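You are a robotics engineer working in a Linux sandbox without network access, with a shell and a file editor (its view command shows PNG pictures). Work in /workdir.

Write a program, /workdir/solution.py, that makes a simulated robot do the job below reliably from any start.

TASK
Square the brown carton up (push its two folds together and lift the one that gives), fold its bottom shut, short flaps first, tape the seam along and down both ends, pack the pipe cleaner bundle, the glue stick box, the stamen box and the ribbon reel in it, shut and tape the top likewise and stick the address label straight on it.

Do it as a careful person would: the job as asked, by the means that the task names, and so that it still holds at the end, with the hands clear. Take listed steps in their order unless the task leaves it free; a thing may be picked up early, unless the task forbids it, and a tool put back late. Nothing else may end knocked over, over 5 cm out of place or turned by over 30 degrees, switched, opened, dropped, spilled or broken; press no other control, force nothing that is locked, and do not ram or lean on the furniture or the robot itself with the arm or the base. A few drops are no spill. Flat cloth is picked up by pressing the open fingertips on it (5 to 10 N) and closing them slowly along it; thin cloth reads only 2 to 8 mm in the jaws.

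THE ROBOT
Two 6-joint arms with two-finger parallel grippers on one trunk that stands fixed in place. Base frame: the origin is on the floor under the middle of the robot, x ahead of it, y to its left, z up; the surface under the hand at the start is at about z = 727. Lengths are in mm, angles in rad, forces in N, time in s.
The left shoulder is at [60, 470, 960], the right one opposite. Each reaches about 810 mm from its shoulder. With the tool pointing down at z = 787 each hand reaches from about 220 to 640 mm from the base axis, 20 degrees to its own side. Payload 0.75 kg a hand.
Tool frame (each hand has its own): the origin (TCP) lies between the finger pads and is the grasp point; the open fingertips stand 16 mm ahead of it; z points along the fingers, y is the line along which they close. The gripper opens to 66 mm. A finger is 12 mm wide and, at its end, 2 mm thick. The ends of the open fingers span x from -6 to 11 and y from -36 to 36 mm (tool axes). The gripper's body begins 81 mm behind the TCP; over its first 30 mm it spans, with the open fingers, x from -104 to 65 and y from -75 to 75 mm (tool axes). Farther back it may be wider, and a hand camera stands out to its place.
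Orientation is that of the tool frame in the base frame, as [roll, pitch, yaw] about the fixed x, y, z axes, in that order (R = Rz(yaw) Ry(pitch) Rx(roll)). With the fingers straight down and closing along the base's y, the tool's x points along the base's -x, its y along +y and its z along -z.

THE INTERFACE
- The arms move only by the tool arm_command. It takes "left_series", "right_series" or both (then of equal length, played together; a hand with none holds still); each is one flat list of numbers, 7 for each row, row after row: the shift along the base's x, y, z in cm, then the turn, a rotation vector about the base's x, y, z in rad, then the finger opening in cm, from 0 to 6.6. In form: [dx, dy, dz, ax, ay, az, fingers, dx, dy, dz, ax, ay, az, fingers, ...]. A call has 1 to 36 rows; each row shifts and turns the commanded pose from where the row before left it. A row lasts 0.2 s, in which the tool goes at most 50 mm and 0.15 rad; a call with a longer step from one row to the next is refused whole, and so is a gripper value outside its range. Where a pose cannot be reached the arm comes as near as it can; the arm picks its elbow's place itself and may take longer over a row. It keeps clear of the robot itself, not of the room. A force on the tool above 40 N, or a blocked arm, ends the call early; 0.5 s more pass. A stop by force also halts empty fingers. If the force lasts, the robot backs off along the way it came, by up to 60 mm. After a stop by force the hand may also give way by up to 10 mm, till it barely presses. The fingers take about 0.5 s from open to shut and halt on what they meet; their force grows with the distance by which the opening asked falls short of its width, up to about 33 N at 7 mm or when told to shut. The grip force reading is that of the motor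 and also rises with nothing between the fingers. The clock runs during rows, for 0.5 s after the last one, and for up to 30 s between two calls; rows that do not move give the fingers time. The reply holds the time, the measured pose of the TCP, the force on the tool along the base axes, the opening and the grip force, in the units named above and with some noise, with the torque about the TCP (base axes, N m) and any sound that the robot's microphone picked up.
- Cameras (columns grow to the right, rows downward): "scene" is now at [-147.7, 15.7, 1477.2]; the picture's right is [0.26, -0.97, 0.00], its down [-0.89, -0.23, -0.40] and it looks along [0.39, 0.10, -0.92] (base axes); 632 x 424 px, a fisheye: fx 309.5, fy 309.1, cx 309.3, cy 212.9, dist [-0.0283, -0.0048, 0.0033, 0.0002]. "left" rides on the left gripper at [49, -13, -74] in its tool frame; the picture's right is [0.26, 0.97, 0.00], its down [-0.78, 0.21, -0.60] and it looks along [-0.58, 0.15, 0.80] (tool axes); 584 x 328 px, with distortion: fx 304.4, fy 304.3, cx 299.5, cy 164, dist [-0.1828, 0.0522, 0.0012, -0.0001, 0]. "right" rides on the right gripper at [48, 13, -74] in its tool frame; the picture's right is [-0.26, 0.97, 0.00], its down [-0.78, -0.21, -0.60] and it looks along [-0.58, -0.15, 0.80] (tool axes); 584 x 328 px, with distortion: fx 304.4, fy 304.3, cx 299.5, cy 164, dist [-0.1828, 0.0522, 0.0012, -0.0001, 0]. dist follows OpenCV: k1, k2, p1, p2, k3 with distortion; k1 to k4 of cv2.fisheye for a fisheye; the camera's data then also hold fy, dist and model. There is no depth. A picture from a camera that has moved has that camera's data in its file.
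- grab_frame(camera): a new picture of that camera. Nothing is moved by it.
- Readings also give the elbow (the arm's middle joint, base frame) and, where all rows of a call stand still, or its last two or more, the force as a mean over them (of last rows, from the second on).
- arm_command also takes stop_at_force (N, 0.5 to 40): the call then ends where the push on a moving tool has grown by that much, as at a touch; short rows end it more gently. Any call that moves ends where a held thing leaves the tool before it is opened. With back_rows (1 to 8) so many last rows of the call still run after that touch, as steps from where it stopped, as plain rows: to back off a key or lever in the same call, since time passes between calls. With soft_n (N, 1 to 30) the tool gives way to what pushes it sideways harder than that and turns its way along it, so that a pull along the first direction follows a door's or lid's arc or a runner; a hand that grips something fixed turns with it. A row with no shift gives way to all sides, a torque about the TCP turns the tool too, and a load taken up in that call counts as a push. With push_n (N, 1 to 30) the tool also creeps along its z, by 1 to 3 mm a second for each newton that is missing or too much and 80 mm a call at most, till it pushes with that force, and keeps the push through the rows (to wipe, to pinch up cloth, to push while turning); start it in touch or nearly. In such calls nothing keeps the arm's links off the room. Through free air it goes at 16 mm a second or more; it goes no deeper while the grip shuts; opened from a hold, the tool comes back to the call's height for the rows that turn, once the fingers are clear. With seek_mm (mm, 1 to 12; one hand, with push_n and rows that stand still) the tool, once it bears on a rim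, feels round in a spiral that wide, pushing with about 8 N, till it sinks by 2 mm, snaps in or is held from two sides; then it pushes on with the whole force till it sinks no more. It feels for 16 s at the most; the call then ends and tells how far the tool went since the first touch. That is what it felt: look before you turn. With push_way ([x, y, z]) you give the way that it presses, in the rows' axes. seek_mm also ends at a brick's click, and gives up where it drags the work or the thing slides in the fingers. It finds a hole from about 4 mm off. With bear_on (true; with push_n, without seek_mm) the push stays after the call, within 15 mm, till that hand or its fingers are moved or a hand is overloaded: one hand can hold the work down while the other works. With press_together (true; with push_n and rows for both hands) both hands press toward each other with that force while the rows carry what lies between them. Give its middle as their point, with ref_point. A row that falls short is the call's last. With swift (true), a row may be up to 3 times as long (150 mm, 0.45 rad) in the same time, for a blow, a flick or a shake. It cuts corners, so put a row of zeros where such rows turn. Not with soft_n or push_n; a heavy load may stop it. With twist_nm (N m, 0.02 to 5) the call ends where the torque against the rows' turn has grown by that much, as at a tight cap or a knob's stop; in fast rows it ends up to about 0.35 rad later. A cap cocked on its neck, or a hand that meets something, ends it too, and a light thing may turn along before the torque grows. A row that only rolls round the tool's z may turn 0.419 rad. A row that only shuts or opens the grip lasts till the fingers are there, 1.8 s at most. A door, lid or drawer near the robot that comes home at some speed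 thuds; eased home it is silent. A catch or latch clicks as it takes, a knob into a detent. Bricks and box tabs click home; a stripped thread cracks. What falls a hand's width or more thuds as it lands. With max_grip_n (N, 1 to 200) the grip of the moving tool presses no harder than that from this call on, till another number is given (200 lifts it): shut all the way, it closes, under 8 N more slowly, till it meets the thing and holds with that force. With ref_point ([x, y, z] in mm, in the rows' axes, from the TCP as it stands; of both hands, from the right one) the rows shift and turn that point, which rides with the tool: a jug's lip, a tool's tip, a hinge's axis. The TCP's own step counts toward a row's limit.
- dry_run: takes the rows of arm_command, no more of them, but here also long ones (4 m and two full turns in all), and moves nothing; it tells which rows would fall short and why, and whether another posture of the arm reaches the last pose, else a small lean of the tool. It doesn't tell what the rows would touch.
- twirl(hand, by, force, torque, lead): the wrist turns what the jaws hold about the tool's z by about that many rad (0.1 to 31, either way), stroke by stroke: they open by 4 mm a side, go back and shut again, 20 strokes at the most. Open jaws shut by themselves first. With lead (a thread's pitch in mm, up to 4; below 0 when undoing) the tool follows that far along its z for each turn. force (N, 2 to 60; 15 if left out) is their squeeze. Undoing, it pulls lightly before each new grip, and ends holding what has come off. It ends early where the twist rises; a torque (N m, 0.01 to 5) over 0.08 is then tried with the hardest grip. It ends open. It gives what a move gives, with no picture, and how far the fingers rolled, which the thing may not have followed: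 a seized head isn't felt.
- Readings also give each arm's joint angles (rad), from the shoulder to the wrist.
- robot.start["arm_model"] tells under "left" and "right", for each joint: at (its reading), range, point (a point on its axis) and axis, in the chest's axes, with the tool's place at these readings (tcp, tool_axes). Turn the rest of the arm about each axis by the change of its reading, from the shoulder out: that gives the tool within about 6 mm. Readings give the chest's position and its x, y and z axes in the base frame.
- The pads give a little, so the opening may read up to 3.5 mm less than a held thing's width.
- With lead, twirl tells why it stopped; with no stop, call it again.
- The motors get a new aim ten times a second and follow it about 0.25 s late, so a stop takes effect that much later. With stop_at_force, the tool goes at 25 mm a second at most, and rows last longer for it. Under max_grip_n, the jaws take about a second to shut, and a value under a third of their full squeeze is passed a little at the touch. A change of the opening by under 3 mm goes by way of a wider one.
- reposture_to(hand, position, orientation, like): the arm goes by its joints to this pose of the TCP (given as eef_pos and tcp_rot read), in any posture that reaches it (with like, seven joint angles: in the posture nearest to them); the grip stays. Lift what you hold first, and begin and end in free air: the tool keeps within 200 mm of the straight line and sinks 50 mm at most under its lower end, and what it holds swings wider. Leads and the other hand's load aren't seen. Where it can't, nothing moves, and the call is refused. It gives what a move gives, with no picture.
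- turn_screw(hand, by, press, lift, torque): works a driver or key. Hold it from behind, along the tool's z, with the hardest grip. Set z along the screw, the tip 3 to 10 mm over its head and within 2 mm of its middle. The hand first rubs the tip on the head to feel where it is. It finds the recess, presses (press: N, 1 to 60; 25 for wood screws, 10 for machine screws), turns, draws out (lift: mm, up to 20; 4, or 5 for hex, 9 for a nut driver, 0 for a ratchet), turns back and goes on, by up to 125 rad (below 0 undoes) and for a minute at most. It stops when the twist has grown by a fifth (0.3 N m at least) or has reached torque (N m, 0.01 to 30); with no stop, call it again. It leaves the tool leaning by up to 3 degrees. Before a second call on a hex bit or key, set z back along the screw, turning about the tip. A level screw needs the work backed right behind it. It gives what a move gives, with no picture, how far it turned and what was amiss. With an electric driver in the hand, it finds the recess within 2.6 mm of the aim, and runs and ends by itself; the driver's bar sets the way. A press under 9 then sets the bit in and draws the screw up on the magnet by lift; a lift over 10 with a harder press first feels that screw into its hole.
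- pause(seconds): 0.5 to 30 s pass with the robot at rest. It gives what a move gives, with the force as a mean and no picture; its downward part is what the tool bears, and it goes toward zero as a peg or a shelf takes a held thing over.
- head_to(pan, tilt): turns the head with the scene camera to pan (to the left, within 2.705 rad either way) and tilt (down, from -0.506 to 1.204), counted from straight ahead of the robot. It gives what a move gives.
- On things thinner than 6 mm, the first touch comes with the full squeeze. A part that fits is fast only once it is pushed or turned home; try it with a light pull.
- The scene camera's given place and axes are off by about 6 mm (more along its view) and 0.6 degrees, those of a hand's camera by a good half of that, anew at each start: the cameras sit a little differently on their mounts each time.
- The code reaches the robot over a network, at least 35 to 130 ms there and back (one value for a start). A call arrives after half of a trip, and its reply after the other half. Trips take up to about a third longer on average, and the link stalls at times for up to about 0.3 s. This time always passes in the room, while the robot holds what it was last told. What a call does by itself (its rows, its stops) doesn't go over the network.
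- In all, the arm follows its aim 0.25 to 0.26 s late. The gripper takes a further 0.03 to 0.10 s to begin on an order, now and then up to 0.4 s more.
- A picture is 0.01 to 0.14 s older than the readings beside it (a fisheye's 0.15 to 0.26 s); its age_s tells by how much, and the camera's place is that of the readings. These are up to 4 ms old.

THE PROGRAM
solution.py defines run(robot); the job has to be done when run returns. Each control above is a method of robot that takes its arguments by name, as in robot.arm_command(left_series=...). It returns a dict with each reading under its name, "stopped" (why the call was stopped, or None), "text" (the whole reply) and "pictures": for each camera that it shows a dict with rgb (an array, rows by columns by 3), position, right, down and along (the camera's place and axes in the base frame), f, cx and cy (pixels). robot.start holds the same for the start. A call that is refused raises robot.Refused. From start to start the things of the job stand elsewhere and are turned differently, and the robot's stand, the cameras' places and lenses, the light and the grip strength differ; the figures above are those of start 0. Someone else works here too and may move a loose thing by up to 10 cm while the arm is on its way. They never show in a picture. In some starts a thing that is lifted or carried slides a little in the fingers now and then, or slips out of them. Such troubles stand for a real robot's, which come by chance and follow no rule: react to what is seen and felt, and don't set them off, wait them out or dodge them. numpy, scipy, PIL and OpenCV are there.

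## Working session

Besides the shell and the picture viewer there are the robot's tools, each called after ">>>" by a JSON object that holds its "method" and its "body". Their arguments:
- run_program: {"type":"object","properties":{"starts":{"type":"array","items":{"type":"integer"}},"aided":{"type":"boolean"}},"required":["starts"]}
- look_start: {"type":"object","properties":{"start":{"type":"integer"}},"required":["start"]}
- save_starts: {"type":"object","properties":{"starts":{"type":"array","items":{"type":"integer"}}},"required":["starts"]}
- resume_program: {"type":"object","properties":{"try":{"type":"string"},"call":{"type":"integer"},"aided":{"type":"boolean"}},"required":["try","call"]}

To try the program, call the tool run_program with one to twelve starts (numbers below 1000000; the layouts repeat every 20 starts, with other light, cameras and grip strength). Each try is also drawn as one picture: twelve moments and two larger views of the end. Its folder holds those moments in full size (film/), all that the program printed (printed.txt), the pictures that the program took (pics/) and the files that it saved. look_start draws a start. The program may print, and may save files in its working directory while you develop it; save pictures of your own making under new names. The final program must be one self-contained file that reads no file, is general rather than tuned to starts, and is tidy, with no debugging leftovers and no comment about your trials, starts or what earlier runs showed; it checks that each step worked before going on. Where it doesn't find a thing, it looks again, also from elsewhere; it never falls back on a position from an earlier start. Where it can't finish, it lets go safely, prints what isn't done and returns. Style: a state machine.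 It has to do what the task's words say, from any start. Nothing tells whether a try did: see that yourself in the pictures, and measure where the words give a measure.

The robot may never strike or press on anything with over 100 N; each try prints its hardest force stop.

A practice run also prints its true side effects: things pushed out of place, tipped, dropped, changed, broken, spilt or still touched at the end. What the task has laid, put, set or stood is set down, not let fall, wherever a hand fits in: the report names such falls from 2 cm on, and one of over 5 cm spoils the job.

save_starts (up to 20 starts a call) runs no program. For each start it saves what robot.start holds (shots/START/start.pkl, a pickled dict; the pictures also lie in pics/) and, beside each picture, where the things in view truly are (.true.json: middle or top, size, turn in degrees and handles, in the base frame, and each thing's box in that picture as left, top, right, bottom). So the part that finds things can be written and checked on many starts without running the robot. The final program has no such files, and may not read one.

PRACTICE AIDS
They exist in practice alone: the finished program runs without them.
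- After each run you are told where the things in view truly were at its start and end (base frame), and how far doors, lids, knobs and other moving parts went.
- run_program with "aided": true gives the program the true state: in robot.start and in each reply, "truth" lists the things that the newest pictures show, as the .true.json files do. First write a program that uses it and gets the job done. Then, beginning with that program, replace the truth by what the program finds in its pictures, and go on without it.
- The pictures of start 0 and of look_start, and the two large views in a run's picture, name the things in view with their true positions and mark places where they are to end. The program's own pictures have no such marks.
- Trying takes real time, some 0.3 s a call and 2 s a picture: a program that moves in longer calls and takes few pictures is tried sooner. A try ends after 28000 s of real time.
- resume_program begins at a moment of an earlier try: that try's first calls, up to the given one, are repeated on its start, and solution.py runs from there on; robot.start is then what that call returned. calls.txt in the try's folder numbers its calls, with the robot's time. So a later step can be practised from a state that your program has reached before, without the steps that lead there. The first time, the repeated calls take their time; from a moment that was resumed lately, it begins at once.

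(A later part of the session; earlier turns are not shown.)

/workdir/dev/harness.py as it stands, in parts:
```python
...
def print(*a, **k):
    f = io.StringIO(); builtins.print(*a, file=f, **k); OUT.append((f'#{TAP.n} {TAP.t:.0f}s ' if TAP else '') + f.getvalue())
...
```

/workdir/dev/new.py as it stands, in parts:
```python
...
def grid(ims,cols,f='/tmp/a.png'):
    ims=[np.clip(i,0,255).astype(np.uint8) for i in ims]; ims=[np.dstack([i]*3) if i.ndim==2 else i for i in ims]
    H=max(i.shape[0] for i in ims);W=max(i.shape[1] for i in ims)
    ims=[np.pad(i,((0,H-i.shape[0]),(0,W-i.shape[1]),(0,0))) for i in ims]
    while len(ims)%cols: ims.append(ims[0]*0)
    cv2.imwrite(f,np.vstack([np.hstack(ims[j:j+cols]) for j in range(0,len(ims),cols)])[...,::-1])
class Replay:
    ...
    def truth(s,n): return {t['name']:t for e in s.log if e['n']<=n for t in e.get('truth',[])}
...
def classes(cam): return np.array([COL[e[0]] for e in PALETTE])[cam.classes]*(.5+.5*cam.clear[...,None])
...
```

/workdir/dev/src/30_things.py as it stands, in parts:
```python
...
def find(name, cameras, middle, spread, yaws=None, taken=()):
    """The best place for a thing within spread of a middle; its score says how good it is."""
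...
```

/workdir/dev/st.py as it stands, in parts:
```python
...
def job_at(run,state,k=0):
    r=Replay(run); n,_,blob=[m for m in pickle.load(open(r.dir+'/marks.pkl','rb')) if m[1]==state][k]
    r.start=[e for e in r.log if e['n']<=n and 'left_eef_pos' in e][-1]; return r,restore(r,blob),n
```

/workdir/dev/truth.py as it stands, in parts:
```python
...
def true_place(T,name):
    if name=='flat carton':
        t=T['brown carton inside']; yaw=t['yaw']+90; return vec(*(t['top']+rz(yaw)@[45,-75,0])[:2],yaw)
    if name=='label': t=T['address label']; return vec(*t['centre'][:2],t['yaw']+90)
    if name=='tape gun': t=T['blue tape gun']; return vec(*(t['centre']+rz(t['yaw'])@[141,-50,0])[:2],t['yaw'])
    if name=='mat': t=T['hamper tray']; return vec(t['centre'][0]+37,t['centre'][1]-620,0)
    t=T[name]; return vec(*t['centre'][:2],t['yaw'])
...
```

```bash
cd /workdir/dev; cat src/30_things.py; cat mock_more.py; cat x_job.py
```

```text
# ----------------------------------------------------- things on the table

TABLE, MAT = 725.0, 727.0
Part = namedtuple("Part", "outline low high colours")
# period is the turn that leaves a shape the same. bulk lists the room that it takes, as
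# (x, y, length, width, low, high), where that is more than its first part.
Shape = namedtuple("Shape", "parts period bulk", defaults=(None,))
Block = namedtuple("Block", "place half top bottom", defaults=(0,))


def gaps(points, blocks):
    """Each point's distance from the nearest of the blocks; below zero inside one."""
    least = np.full(len(points), math.inf)
    for place, half, top, bottom in blocks:
        local = (points - at_height(place, (top + bottom) / 2)) @ rz(place[2])
        beyond = abs(local) - (*half, (top - bottom) / 2)
        least = np.minimum(least, np.linalg.norm(np.maximum(beyond, 0), axis=1)
                           + np.minimum(beyond.max(1), 0))
    return least


def gap(points, blocks):
    return gaps(points, blocks).min()


def oblong(length, width, x=0.0, y=0.0):
    return np.array([(1, -1), (1, 1), (-1, 1), (-1, -1)]) * (length / 2, width / 2) + (x, y)


def disc(radius, x=0.0, y=0.0):
    return np.array([(x + radius * cos(a), y + radius * sin(a)) for a in range(0, 360, 12)])


FLAT_CARTON = np.array([(126, -177.5), (126, 30), (126, 177), (-126, 177), (-126, 30), (-126, -177.5)])
# The gun's origin is its roller and its x runs from the handle to the roller.
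SHAPES = {
    "mat": Shape([Part(oblong(350, 420), 0.5, 2, "slate pale")], 180),
    "flat carton": Shape([Part(FLAT_CARTON, 3.5, (15, 8, 11, 8, 15, 15), "brown orange")], 180),
    "pipe cleaner bundle": Shape([Part(oblong(137, 36), 3, 25, "lilac pink white")], 180),
    "glue stick box": Shape([Part(oblong(105, 34), 1, 18, "blue pale")], 180),
    "stamen box": Shape([Part(oblong(48, 48), 1, 28, "pink")], 90),
    "ribbon reel": Shape([Part(disc(24), 2, 26, "red pink")], 0),
    "label": Shape([Part(oblong(90, 62), 75, 75.5, "white")], 180, 
                   [(38, 0, 120, 120, -50, 76), (-33, 0, 24, 62, 62, 76)]),
    "tape gun": Shape([Part(disc(37, -103.3, 59.6), 54, 54, "blue pale slate"),
                       Part(oblong(130, 20, -228, 31.4), 14, 42, "blue pale slate")], 360,
                      [(-103, 56, 104, 114, -50, 59), (-20, 15, 66, 60, -50, 59), (-226, 32, 136, 24, -50, 47)]),
}


class Thing:
    """A shape lying on the table at place = (x, y, yaw)."""

    def __init__(self, name, place=(0, 0, 0), floor=TABLE):
        self.name, self.shape = name, SHAPES[name]
        self.place, self.floor = vec(*place), floor
        self.score = 0.0

    @property
    def p(self):
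        return at_height(self.place, self.floor)

    @property
    def yaw(self):
        return self.place[2]

    @property
    def R(self):
        return rz(self.yaw)

    @property
    def radius(self):
        return max(np.linalg.norm(part.outline, axis=1).max() for part in self.shape.parts)

    @property
    def size(self):
        part = self.shape.parts[0]
        return vec(*np.ptp(part.outline, axis=0), np.max(part.high))

    def blocks(self):
        return [Block(at_height(self.p + rz(self.yaw) @ (x, y, 0), self.yaw),
                      (length / 2, width / 2), self.floor + high, self.floor + low)
                for x, y, length, width, low, high
                in self.shape.bulk or [(0, 0, *self.size[:2], -50, self.size[2])]]

    def footprint(self, margin=0):
        points, out = self.rim(self.shape.parts[0], self.p, count=32)
        return (points + margin * out) * (1, 1, 0) + Z * self.floor

    def rim(self, part, eye, places=None, count=48):
        """Points on a part's silhouette as seen from an eye, and their outward
        directions, for one place or an array of places."""
        places = self.place if places is None else places
        corners = part.outline @ (1, 1j)
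        sides = np.roll(corners, -1) - corners
        ends = np.cumsum(abs(sides))
        along = (np.arange(count) + 0.5) / count * ends[-1]
        k = np.searchsorted(ends, along)
        turn = np.exp(1j * np.radians(places[..., 2:]))
        ways = sides[k] / abs(sides[k]) * turn
        points = ((corners[k] + sides[k]) * turn - (ends[k] - along) * ways
                  + places[..., :1] + 1j * places[..., 1:2])
        facing = ((eye[0] + 1j * eye[1] - points) / ways).imag < 0
        z = self.floor + np.where(facing, part.low, np.broadcast_to(part.high, len(sides))[k])
        return np.stack([points.real, points.imag, z], -1), np.stack([ways.imag, -ways.real, 0 * z], -1)

    def match(self, camera, places, margin):
        """Up to 1, for a silhouette that has the thing's colours just inside it and
        not just outside. What is hidden counts neither way."""
        total, chance = 0, 0 if self.radius > 200 else 0.5
        for part in self.shape.parts:
            points, out = self.rim(part, camera.p, places, 36)
            image = np.dstack([camera.colour(part.colours), camera.clear])
            inner, outer = (sample(image, camera.project(points + k * out)) for k in (-margin, margin))
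            total += (((inner - outer)[..., 0] - chance) * inner[..., 1] * outer[..., 1]).mean(-1)
        return total / len(self.shape.parts) / (1 - chance)

    def edges(self, camera, window):
        """Where the picture shows the silhouette, up to window mm from where it is
        expected: points in the thing's frame, their pixels, and normals in the picture."""
        found = []
        for part in self.shape.parts:
            points, out = self.rim(part, camera.p, count=int(30 + self.radius / 2.5))
            pixels = camera.project(points)
            normals = (camera.project(points + np.cross(Z, out)) - pixels) @ [[0, 1], [-1, 0]]
            normals /= np.linalg.norm(normals, axis=1, keepdims=True) + 1e-9
            scale = ((camera.project(points + out) - pixels) * normals).sum(1)
            normals *= np.sign(scale)[:, None]
            span = max(2.0, window * camera.focal[0] / np.linalg.norm(points - camera.p, axis=1).mean())
            steps = np.arange(-span - 3, span + 3.1, 0.5)
            lines = pixels[:, None] + steps[:, None] * normals[:, None]
            rgb, own, clear = (sample(image, lines) for image in
                               (camera.rgb, camera.colour(part.colours), camera.clear))
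            slope = np.linalg.norm(rgb[:, 8:-4] - rgb[:, 4:-8], axis=2)
            fitting = own[:, :-12] * (clear - own)[:, 12:] > 0.6
            best = (slope * fitting)[:, 1:-1].argmax(1) + 1
            each = np.arange(len(best))
            before, peak, after = (slope[each, best + k] for k in (-1, 0, 1))
            good = (fitting[each, best] & (peak > np.maximum(before, after)) & (peak > 15)
                    & ((points - camera.p) @ camera.R[:, 2] > 30))
            at = steps[best + 6] + 0.25 * (after - before) / np.maximum(2 * peak - before - after, 1e-3)
            found.append(np.hstack([(points - self.p) @ rz(self.yaw),
                                    pixels + at[:, None] * normals, normals])[good])
        return np.vstack(found)


def edge_errors(camera, place, floor, edges):
    points = at_height(place, floor) + edges[:, :3] @ rz(place[2]).T
    return ((camera.project(points) - edges[:, 3:5]) * edges[:, 5:]).sum(1)


def refine(thing, cameras):
    """Settle a thing's place on its edges in the pictures."""
    for window in (9, 5, 3):
        seen, start = [thing.edges(camera, window) for camera in cameras], thing.place
        thing.place = least_squares(
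            lambda place: np.concatenate([edge_errors(camera, place, thing.floor, edges)
                                          for camera, edges in zip(cameras, seen)]
                                         + [(place - start) / 15]),
            start, loss="cauchy", f_scale=window / 4).x
    thing.score = max(thing.match(camera, thing.place, 9) for camera in cameras)
    return thing


def find(name, cameras, middle, spread, yaws=None, taken=()):
    """The best place for a thing within spread of a middle; its score says how good it is."""
    thing = Thing(name)
    spots = lattice(*(np.arange(m - s, m + s + 1, 7) for m, s in zip(middle, np.broadcast_to(spread, 2))))
    spots = spots[gaps(np.insert(spots, 2, TABLE, axis=1), taken) > 5]
    if not len(spots):
        return thing
    part = thing.shape.parts[0]
    anchor = part.outline.mean(0) @ (1, 1j)
    if name not in ("mat", "flat carton"):
        near = spots[:, None] + np.vstack([disc(15)[::5], disc(35)[::3]])
        near = np.dstack([near, np.full(near.shape[:2], TABLE + np.max(part.high))])
        amount = sum(sample(c.colour(part.colours), c.project(near)).mean(1) for c in cameras)
        spots = spots[amount >= min(0.15, amount.max())]
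    first, last = yaws or (0, thing.shape.period)
    best = -math.inf
    for yaw in np.arange(first, last + 1, 700 / thing.radius):
        back = anchor * np.exp(1j * math.radians(yaw))
        places = np.column_stack([spots - (back.real, back.imag), np.full(len(spots), yaw)])
        scores = sum(thing.match(camera, places, 7) for camera in cameras)
        if scores.max() > best:
            best, thing.place = scores.max(), places[scores.argmax()]
    return refine(thing, cameras)


# ------------------------------------------------------------- calibration

Shot = namedtuple("Shot", "name camera readings")
ARM_DOUBT = vec(0.015, 0.015, 0.015, 0.015, 0.04, 0.08, 3, 3, 3, 0.005, 0.005, 0.005)
SCENE_DOUBT = vec(6, 6, 10, 0.01, 0.01, 0.01)
FINGER_CORNERS = np.array([(7.1, -33.4, 16.2), (7.1, 33.4, 16.2)])


def fingertips(cameras, mount):
    """The pixels of the open fingers' corners, which stay put while all else moves."""
    mean = np.mean([camera.rgb[..., 0] for camera in cameras], axis=0).astype(np.uint8)
    pixels = []
    for inward, guess in zip((1, -1), cameras[0].placed(*mount[:2]).project(FINGER_CORNERS)):
        u, v = guess.astype(int) - 32
        dark = cv2.threshold(mean[v:v + 76, u:u + 64], 0, 1, cv2.THRESH_BINARY_INV | cv2.THRESH_OTSU)[1]
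        labels = cv2.connectedComponents(dark, connectivity=4)[1]
        finger = np.argwhere(labels == np.bincount(labels[dark > 0]).argmax())[:, ::-1]
        ahead = finger @ (inward, -1.3)
        pixels.append(finger[ahead > ahead.max() - 1.5].mean(0) + (u, v))
    return np.array(pixels)


def calibrate(rig, shots, things):
    """Fit the joints' offsets, the cameras' mounts and the things' places to the
    edges in all shots. Gives the number of edge points that each camera agrees with."""
    mounts = {hand: arm.mount for hand, arm in rig.arms.items()}
    views = {hand: [shot.camera for shot in shots if shot.name == hand] for hand in HANDS}
    tips = {hand: fingertips(views[hand], mounts[hand]) for hand in HANDS}
    starts = np.array([thing.place for thing in things])
    doubt = np.concatenate([ARM_DOUBT, ARM_DOUBT, SCENE_DOUBT, np.tile((20, 20, 5), len(things))])

    def apply(unknowns):
        left, right, scene, moves = np.split(unknowns * doubt, (12, 24, 30))
        for (hand, arm), v in zip(rig.arms.items(), (left, right)):
            arm.offset = v[:6]
            arm.mount = Pose(mounts[hand].p + v[6:9], rotmat(v[9:]) @ mounts[hand].R)
        rig.scene_shift, rig.scene_turn = scene[:3], rotmat(scene[3:])
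        for thing, place in zip(things, starts + moves.reshape(-1, 3)):
            thing.place = place
        return [rig.locate(*shot) for shot in shots]

    def errors(unknowns, seen):
        of_edges = [np.concatenate([edge_errors(camera, thing.place, thing.floor, edges)
                                    for thing, edges in zip(things, found) if len(edges)] + [[]])
                    for camera, found in zip(apply(unknowns), seen)]
        of_tips = [views[hand][0].placed(*arm.mount[:2]).project(FINGER_CORNERS) - tips[hand]
                   for hand, arm in rig.arms.items()]
        return of_edges + [np.repeat(of_tips, 40) / 3]

    unknowns = np.zeros(len(doubt))
    for window in (40, 30, 20, 12, 8, 5, 3, 3):
        seen = [[thing.edges(camera, window) for thing in things] for camera in apply(unknowns)]
        now = np.concatenate(errors(unknowns, seen))
        slopes = np.array([np.concatenate(errors(unknowns + nudge, seen)) - now
                           for nudge in np.eye(len(doubt)) * 1e-3]).T * 1e3
        step = np.zeros(len(doubt))
        for scale in np.geomspace(window, window / 4, 8):
            weights = 0.1 / (scale**2 + (now + slopes @ step) ** 2)
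            step = -np.linalg.solve(slopes.T * weights @ slopes + np.eye(len(doubt)),
                                    slopes.T @ (weights * now) + unknowns)
        unknowns = unknowns + step
    agreed = Counter()
    for shot, left_over in zip(shots, errors(unknowns, seen)):
        agreed[shot.name] += int((abs(left_over) < 1).sum())
    return agreed

def _st(b): b.carton.flaps=dict.fromkeys(WALLS,90); return True
Bench.see_taped=_st
def _sr(t): t.rig.move({"right": [t.rolling(-150, 35, 0), t.rolling(-25, 28, 0),t.rolling(-150, 35, 0)]})
Taper.see_roller=_sr
def _sp(h,names): h.bench.fly({"right": h.bench.view_from("right", at_height(h.bench.carton.top, MAT), 330)}); return names
Handler.see_packed=_sp; Labeller.see_label=lambda l:0
def _spot2(b,name,cams,search=None): return False if search and search.needed==.7 else _spot(b,name,cams,search)
Bench.spot=_spot2
if os.environ.get('PERT'):
    K=int(os.environ['PERT']); _world=world; RNG=[0]
    def world(i):
        s,W=_world(i); RNG[0]=g=np.random.default_rng(100*K+i); d=g.choice((-1,1),3)*(9,6,0)
        return s,{n:p+d for n,p in W.items()}
    def _after(name,size):
        f=getattr(Folder,name)
        def g(self,*a,**k):
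            f(self,*a,**k); d=RNG[0].choice((-1,1),3)*size
            if name=='drag': self.rig.robot.W['flat carton']=self.bench.things['flat carton'].place=self.bench.things['flat carton'].place+d
            else: self.bench.carton.place=self.bench.carton.place+d
        setattr(Folder,name,g)
    _after('carry',vec(11,11,3)); _after('drag',vec(4,4,3))
    _sq=Job.square
    def _square(j): r=_sq(j); j.bench.carton.place=j.bench.carton.place+RNG[0].choice((-1,1),3)*(8,12,3); return r
    Job.square=_square
def carton_line(T):
    o=[]
    for n,t in T.items():
        if n.startswith('brown carton') and 'now' in t and t['n']>=TAP.n-1 and ('flap' in n and abs(t['now'])>1.5 or 'wall' in n and 'back' not in n): o.append(''.join(w[0] for w in n.split()[2:])+f"={t['now']:.0f}")
    return ' '.join(sorted(o))
def fresh(): return {n:t for n,t in TAP.T.items() if t['n']>=TAP.n-1}
def watch(cls,name,after=None,before=None):
    f=getattr(cls,name)
    def g(self,*a,**k):
        if before: before(self,*a,**k)
        r=None
        try: r=f(self,*a,**k); return r
        finally:
            if after:
                try: after(self,r,*a,**k)
                except Exception as e: 
                    if TAP.T: print('watch',name,repr(e))
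    setattr(cls,name,g)
def snap(job):
    rig=job.rig; keep=rig.robot,rig.reply; rig.robot=rig.reply=None
    def plain(v):
        if isinstance(v,(Job,Rig,Arm,Bench,Thing,Carton)): return ('obj',type(v).__name__,{k:plain(x) for k,x in v.__dict__.items() if not(k in('rig','bench') and not isinstance(v,Job)) and not hasattr(x,'bench')})
        if isinstance(v,tuple) and hasattr(v,'_fields'): return ('nt',type(v).__name__,[plain(x) for x in v])
        if type(v) is dict: return {k:plain(x) for k,x in v.items()}
        if type(v) is list: return [plain(x) for x in v]
        return v
    d=plain(job); d[2]['_sub']={k:{a:plain(b) for a,b in x.__dict__.items() if a not in('rig','bench')} for k,x in job.__dict__.items() if hasattr(x,'bench')}
    rig.robot,rig.reply=keep; TAP.marks.append((TAP.n,job.state,pickle.dumps(d)))
def restore(tap,blob):
    def live(v):
        if isinstance(v,tuple) and v[:1]==('obj',): o=object.__new__(globals()[v[1]]); o.__dict__.update({k:live(x) for k,x in v[2].items()}); return o
        if isinstance(v,tuple) and v[:1]==('nt',): return globals()[v[1]](*map(live,v[2]))
        if type(v) is dict: return {k:live(x) for k,x in v.items()}
        if type(v) is list: return [live(x) for x in v]
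        return v
    old=live(pickle.loads(blob)); old.rig.robot=tap; old.rig.take(tap.start if 'left_eef_pos' in tap.start else tap.pause(seconds=.5))
    keep=Rig; globals()['Rig']=lambda r:old.rig; job=Job(tap); globals()['Rig']=keep
    job.bench.__dict__.update(old.__dict__.pop('bench').__dict__)
    for t in job.bench.things.values(): t.shape=SHAPES[t.name]
    for k,d in old.__dict__.pop('_sub').items(): getattr(job,k).__dict__.update(d)
    job.__dict__.update(old.__dict__); return job
F0=[0]
class Halt(BaseException): pass
def main(tap):
    states=[n for n,f in Job.__dict__.items() if callable(f) and f.__code__.co_argcount==1 and n not in('run','let_go','report','see_carton') and n[0]!='_']
    def enter(job,*a):
        snap(job)
        if job.state==globals().get('STOP') or sum(job.failures.values())>=globals().get('FAILS',99)+F0[0] or TAP.t>globals().get('TMAX',2500): raise Halt
    for n in states: watch(Job,n,lambda job,r,n=n:print('==',n,'->',r,carton_line(TAP.T)),enter)
    def spotted(b,r,name,cams,search=None):
        e=perr(TAP.T,b.things[name]) if r and TAP.T else ZERO
        if not r or search or abs(e).max()>(7 if TAP.n>45 else 25): print('  spot',name,r,len(cams),*([e,round(b.things[name].score,2)] if r else []))
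    watch(Bench,'spot',spotted)
    def fitted(c,r,*a,**k):
        if not isinstance(c,Tube): print('  fit',c.place,'err',c.place-true_box(fresh()),round(c.score,2),[int(a) for a in c.flaps.values()])
    watch(Carton,'fit',fitted)
    watch(Bench,'see_tube',lambda b,r:print('  tube',b.carton.place,b.carton.angle,round(b.carton.score,2)))
    watch(Bench,'see_flat',lambda b,r,c:print('  flat',r,'err',r-true_place(TAP.T,'flat carton')))
    watch(Folder,'drag',lambda f,r,place,side,shift:print('  drag',place,side,shift[:2],'plan',dragged(place,side,shift),'got',true_place(TAP.T,'flat carton') if TAP.T else ''))
    watch(Handler,'pick',lambda h,r,name,g:print('  pick',name,g.hand,g.pose.p,h.rig.width(g.hand)))
    watch(Handler,'put',lambda h,r,hand,pose:print('  put',pose.p))
    def rolled(rig,r,paths,**k):
        if 'right' in paths and sys._getframe(2).f_code.co_name in('roll','see_roller') and rig.arms['right'].loaded:
            c=job.bench.carton; own,true=((p-c.at(0,0,CARD/2))@c.R for p in true_gun(job.taper))
            print('  roller',own,'true',true,'miss',rig.miss('right')@c.R,'F',(vec(*rig.reply['right_contact_force'])@c.R).round(),'box',true_box(fresh())-c.place)
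    if globals().get('ROLL'): watch(Rig,'move',rolled)
    watch(Taper,'see_roller',lambda t,r:print('  grip',t.grip.p-GUN_GRIP.p,np.degrees(rotvec(t.grip.R@GUN_GRIP.R.T))[1].round(1)))
    def packed(h,r,names):
        c=h.bench.carton
        print('  packed',r,*[(n[:4],(vec(*t['centre'])-at_height(c.top,MAT))@c.R,round(t['yaw']-c.place[2]),t['tilt']) for n,t in fresh().items() if n in ITEMS and norm(vec(*t['centre'])-c.middle)<130])
    watch(Handler,'see_packed',packed)
    watch(Labeller,'see_label',lambda l,r:print('  label',r,{k:v for k,v in TAP.T.get('address label',{}).items() if k in('centre','yaw','tilt','foot_top_z')},l.bench.carton.place))
    if 'extra' in globals(): extra()
    job=restore(tap,zlib.decompress(base64.b64decode(BLOB))) if 'BLOB' in globals() else Job(tap)
    F0[0]=sum(job.failures.values())
    try: job.run()
    except Halt: pass
def true_gun(taper):
    t=TAP.T.get('blue tape gun'); P=taper.rig.arms['right'].pose(); G=P.R@taper.grip.R.T; own=P.p-G@taper.grip.p
    if not t or t['n']<TAP.n: return own,own*np.nan
    c,h=np.array(t['centre']),np.array(t['handles'][0]); G=rotmat(np.cross(G@unit([93,17.7,0]),unit(c-h)))@G
    return own,(c+h)/2-G@vec(-187.5,41.15,0)
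```

```bash
cd /workdir/dev; cat new.py st.py ed.py truth.py; ls ../runs | tail -30; ./pr 043_start12 200 | tail -22
```

```text
import glob,pickle,sys,os,json,time
for _f in sorted(glob.glob('/workdir/dev/src/*.py')): exec(compile(open(_f).read(),_f,'exec'))
np.set_printoptions(precision=1,suppress=True,linewidth=200)
def shot(i):
    s=pickle.load(open(f'/workdir/shots/{i}/start.pkl','rb')); T={}
    for c in ['scene','left','right']:
        for t in json.load(open(f'/workdir/shots/{i}/pics/000_{c}.true.json'))['things']: T[t['name']]=t
    return s,T
class Still:
    def __init__(s,i): s.start=shot(i)[0]
    def grab_frame(s,camera): return s.start
def grid(ims,cols,f='/tmp/a.png'):
    ims=[np.clip(i,0,255).astype(np.uint8) for i in ims]; ims=[np.dstack([i]*3) if i.ndim==2 else i for i in ims]
    H=max(i.shape[0] for i in ims);W=max(i.shape[1] for i in ims)
    ims=[np.pad(i,((0,H-i.shape[0]),(0,W-i.shape[1]),(0,0))) for i in ims]
    while len(ims)%cols: ims.append(ims[0]*0)
    cv2.imwrite(f,np.vstack([np.hstack(ims[j:j+cols]) for j in range(0,len(ims),cols)])[...,::-1])
class Replay:
    "a recorded try; at(n) makes the rig stand as at call n"
    def __init__(s,run):
        s.dir=sorted(glob.glob(f'/workdir/runs/{run}'))[0]; s.log=pickle.load(open(s.dir+'/log.pkl','rb')); s.by={e['n']:e for e in s.log}
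        s.frames=[(e['n'],e['kw']['camera']) for e in s.log if e['call']=='grab_frame']
        fs=sorted(glob.glob(s.dir+'/pics/*.png'),key=lambda f:int(os.path.basename(f).split('_')[0])); s.file=dict(zip(s.frames[::-1],fs[::-1]))
        s.file.update({(0,c):f'{s.dir}/pics/000_{c}.png' for c in('scene','left','right')}); s.start=s.full(s.log[0]) if s.log[0]['n']==0 else s.log[0]
        s.T={t['name']:t for e in s.log for t in e.get('truth',[])}
    def full(s,e): return dict(e,pictures={c:dict(P,rgb=cv2.imread(s.file[e['n'],c])[...,::-1]) for c,P in e['pics'].items()})
    def grab_frame(s,camera): return s.full(s.by[s.n])
    def at(s,rig,n):
        s.n=n; rig.take([e for e in s.log if e['n']<=n and 'left_eef_pos' in e][-1])
    def pic(s,rig,n):
        s.at(rig,n); return rig.picture(s.by[n]['kw']['camera'])
    def truth(s,n): return {t['name']:t for e in s.log if e['n']<=n for t in e.get('truth',[])}
COL=dict(brown=(150,110,70),orange=(255,140,0),slate=(60,80,120),blue=(0,90,255),pale=(150,220,255),lilac=(170,90,255),pink=(255,130,190),red=(255,0,0),white=(255,255,255),dark=(40,40,40),green=(0,150,0))
def classes(cam): return np.array([COL[e[0]] for e in PALETTE])[cam.classes]*(.5+.5*cam.clear[...,None])
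def draw(cam,things,w=3,sc=1):
    im=cv2.resize(cam.rgb,None,fx=sc,fy=sc,interpolation=cv2.INTER_CUBIC)
    def dots(U,col):
        for u in (U+.5)*sc-.5:
            if abs(u).max()<5000: cv2.circle(im,tuple(int(x*8) for x in u),8,col,-1,cv2.LINE_AA,3)
    for th in things:
        for part in th.shape.parts: dots(cam.project(th.rim(part,cam.p,count=int(30+th.radius/2.5))[0]),(255,0,0))
        dots(th.edges(cam,w)[:,3:5],(0,255,0))
    return im
def load(st):
    r=Replay(f'033_start{st}'); rig=Rig(r); a,rig.scene_shift,rig.scene_turn,th=pickle.load(open(f'/tmp/cal{st}.pkl','rb'))
    for h in HANDS: rig.arms[h].offset=a[h][0]; rig.arms[h].nominal=rig.arms[h].mount; rig.arms[h].mount=Pose(*a[h][1])
    return r,rig,[Thing(*t) for t in th]
ST=(0,1,2,4,5,7,8,9,13,14)
def topview(cam,th,x0,x1,y0,y1,z,res,gridmm=0):
    xs=np.arange(x1,x0,-res); ys=np.arange(y1,y0,-res)
    G=np.stack([*np.meshgrid(xs,ys,indexing='ij'),np.full((len(xs),len(ys)),z)],-1); im=sample(cam.rgb,cam.project(th.p+G@rz(th.yaw).T))
    if gridmm: im[(abs(wrap(G[...,0],gridmm))<res*.51)&(abs(wrap(G[...,1],gridmm))<res*1.51)|(abs(wrap(G[...,0],gridmm))<res*1.51)&(abs(wrap(G[...,1],gridmm))<res*.51)]=(0,255,0)
    return im
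def drawbox(cam,b,sc=2,half=85):
    u=cam.project(b.middle).astype(int)-half; im=cv2.resize(cam.rgb[u[1]:u[1]+2*half,u[0]:u[0]+2*half],None,fx=sc,fy=sc,interpolation=cv2.INTER_CUBIC)
    for p in (cam.project(b.top+b.lines(cam.p)[0]@b.R.T)-u+.5)*sc-.5: cv2.circle(im,tuple(int(x*8) for x in p),5,(0,255,0),-1,cv2.LINE_AA,3)
    return im
exec(open('/workdir/dev/truth.py').read())
exec(open('/workdir/dev/tr.py').read().split('if __name__')[0])
exec(open('/workdir/dev/x_job.py').read().split('F0=[0]')[0])
def job_at(run,state,k=0):
    r=Replay(run); n,_,blob=[m for m in pickle.load(open(r.dir+'/marks.pkl','rb')) if m[1]==state][k]
    r.start=[e for e in r.log if e['n']<=n and 'left_eef_pos' in e][-1]; return r,restore(r,blob),n
import glob
def sub(a,b,n=1):
    fs=[f for f in sorted(glob.glob('/workdir/dev/src/*.py')) if a in open(f).read()]
    assert len(fs)==1,(fs,a); s=open(fs[0]).read(); assert n!=1 or s.count(a)==1,('many',a); open(fs[0],'w').write(s.replace(a,b))
def between(a,b,new):
    "replace from a up to (not including) b"
    fs=[f for f in sorted(glob.glob('/workdir/dev/src/*.py')) if a in open(f).read()]
    assert len(fs)==1,(fs,a); s=open(fs[0]).read(); assert s.count(a)==1,('many',a); i=s.index(a); j=s.index(b,i+1) if b else len(s); open(fs[0],'w').write(s[:i]+new+s[j:])
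ITEMN=('pipe cleaner bundle','glue stick box','stamen box','ribbon reel')
def true_place(T,name):
    if name=='flat carton':
        t=T['brown carton inside']; yaw=t['yaw']+90; return vec(*(t['top']+rz(yaw)@[45,-75,0])[:2],yaw)
    if name=='label': t=T['address label']; return vec(*t['centre'][:2],t['yaw']+90)
    if name=='tape gun': t=T['blue tape gun']; return vec(*(t['centre']+rz(t['yaw'])@[141,-50,0])[:2],t['yaw'])
    if name=='mat': t=T['hamper tray']; return vec(t['centre'][0]+37,t['centre'][1]-620,0)
    t=T[name]; return vec(*t['centre'][:2],t['yaw'])
def perr(T,th):
    d=th.place-true_place(T,th.name); d[2]=wrap(d[2],th.shape.period) if th.shape.period else 0; return d
def true_box(T):
    "centre and yaw of the squared carton from any flap's hinge"
    for n,t in T.items():
        if n.endswith('flap') and abs(t['axis'][2])<.1:
            short=n.split()[2] in('left','right'); up=t['pivot'][2]>815; out=np.cross(t['axis'],Z)*(-1 if up else 1)
            return vec(*(t['pivot']-unit(out)*(107 if short else 76.7))[:2],wrap(heading_of(out)+90*short,180))
    return np.full(3,np.nan)
def gun_skew(T):
    "roller axis: yaw against the carton, and slope"
    t=T['blue tape gun']; d=unit(np.subtract(t['centre'],t['handles'][0])); yaw=true_box(T)[2]
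    hs=np.arange(-20,20,.1); z=np.array([rz(yaw+180+h)@vec(sin(t['tilt']),0,cos(t['tilt'])) for h in hs])
    return round(hs[abs(z@d).argmin()],1),90-t['tilt'],round(wrap(t['yaw']+90-yaw),1)
037_start0
037_start16
037_start3
037_start7
038_start12
038_start16
038_start7
039_start16
040_start12
040_start16
040_start3
040_start5
040_start7
040_start9
041_start16
042_start16
043_start12
043_start16
043_start3
043_start5
043_start7
043_start9
044_start5
045_start5
046_start5
047_start5
048_start5
049_start3
050_start3
051_start3
#317 701s   put [ 376.7 -197.5  760.4]
#318 704s == pack -> check_packed btf=-49 fbf=90 ftf=-48 lbf=90 lw=90 rbf=90 rw=90
#320 708s   packed ['ribbon reel'] ('pipe', array([ -7.3, -58.7,  20. ]), 0, 0) ('glue', array([-12.8,  55.4,  16. ]), -2, 0) ('stam', array([-39.,  -1.,  18.]), -90, 0) ('ribb', array([27. , -0.5, 16
#320 708s == check_packed -> fold_short_flaps bbf=90 btf=-49 fbf=90 ftf=-48 lbf=90 lw=90 rw=90
#322 715s   fit [ 347.5 -198.6    1.2] err [ 6.8  1.1 -0.5] 0.36 [-50, -54, 0, 2]
#326 730s == fold_short_flaps -> fold_long_flaps bbf=90 btf=-49 fbf=90 ftf=-48 lbf=90 ltf=73 lw=90 rbf=90 rtf=74 rw=90
#328 734s   fit [ 351.  -198.6    1. ] err [ 7.3  1.1 -0.7] 0.42 [-48, -56, 78, 74]
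#347 781s == fold_long_flaps -> crease_long_flaps btf=24 ftf=24 lbf=90 ltf=83 lw=90 rbf=90 rtf=83 rw=90
#349 788s   fit [ 344.5 -195.6   -3. ] err [ 6.9  1.4 -0.7] 0.3 [28, 26, 85, 85]
#353 802s == crease_long_flaps -> turn_for_taping bbf=90 btf=45 fbf=90 ftf=45 ltf=86 lw=90 rtf=86 rw=90
#355 806s   fit [ 332.5 -197.6   -7. ] err [ 6.3  2.9 -0.7] 0.38 [46, 40, 85, 85]
#364 822s == turn_for_taping -> fetch_gun bbf=90 btf=45 fbf=90 ftf=45 lbf=90 ltf=86 lw=90 rbf=90 rtf=86 rw=90
#367 829s   spot tape gun False 1
#370 836s   spot tape gun True 3 [  27.2 -236.2 -170.8] 0.5
#372 841s   spot tape gun False 1
#372 841s == fetch_gun -> None btf=45 ftf=45 ltf=86 lw=90 rbf=90 rtf=86 rw=90
#372 841s fetch_gun: the tape gun is no longer where it was
#379 854s   spot tape gun False 1
#382 861s   spot tape gun True 3 [ 127.8 -123.5  -92.2] 0.48
#384 865s   spot tape gun False 1
#384 865s == fetch_gun -> None btf=45 ftf=45 ltf=86 lw=90 rbf=90 rtf=86 rw=90
#384 865s fetch_gun: the tape gun is no longer where it was
```

```bash
cd /workdir/dev; cat > /tmp/g1.py <<'E'
exec(open('/workdir/dev/st.py').read())
r,job,n=job_at('043_start12','fetch_gun',1)
print(n,[f for f in r.frames if f[0]>360])
print(true_place(r.truth(380),'tape gun'), job.taper.home.place)
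ims=[]
for k in (367,369,370):
    try: c=r.pic(job.rig,k)
    except Exception as e: print(k,e); continue
    ims+=[c.rgb,classes(c)]
    t=time.time(); th=find('tape gun',[c],(450,-450),(300,350)); print(k,th.place,th.score,time.time()-t)
grid(ims,2)
E
python3 /tmp/g1.py
```

```text
364 [(367, 'scene'), (369, 'left'), (370, 'right'), (372, 'right'), (379, 'scene'), (381, 'left'), (382, 'right'), (384, 'right')]
[ 627.8 -380.9  120. ] [ 674.8 -574.7   13.1]
367 [ 639.3 -381.7  119. ] 0.8428277 3.075397253036499
369 [ 524.5 -247.4  313.5] 0.3076909 0.3718271255493164
370 [ 574.7 -601.3  269.3] 0.5488281 1.6030149459838867
```

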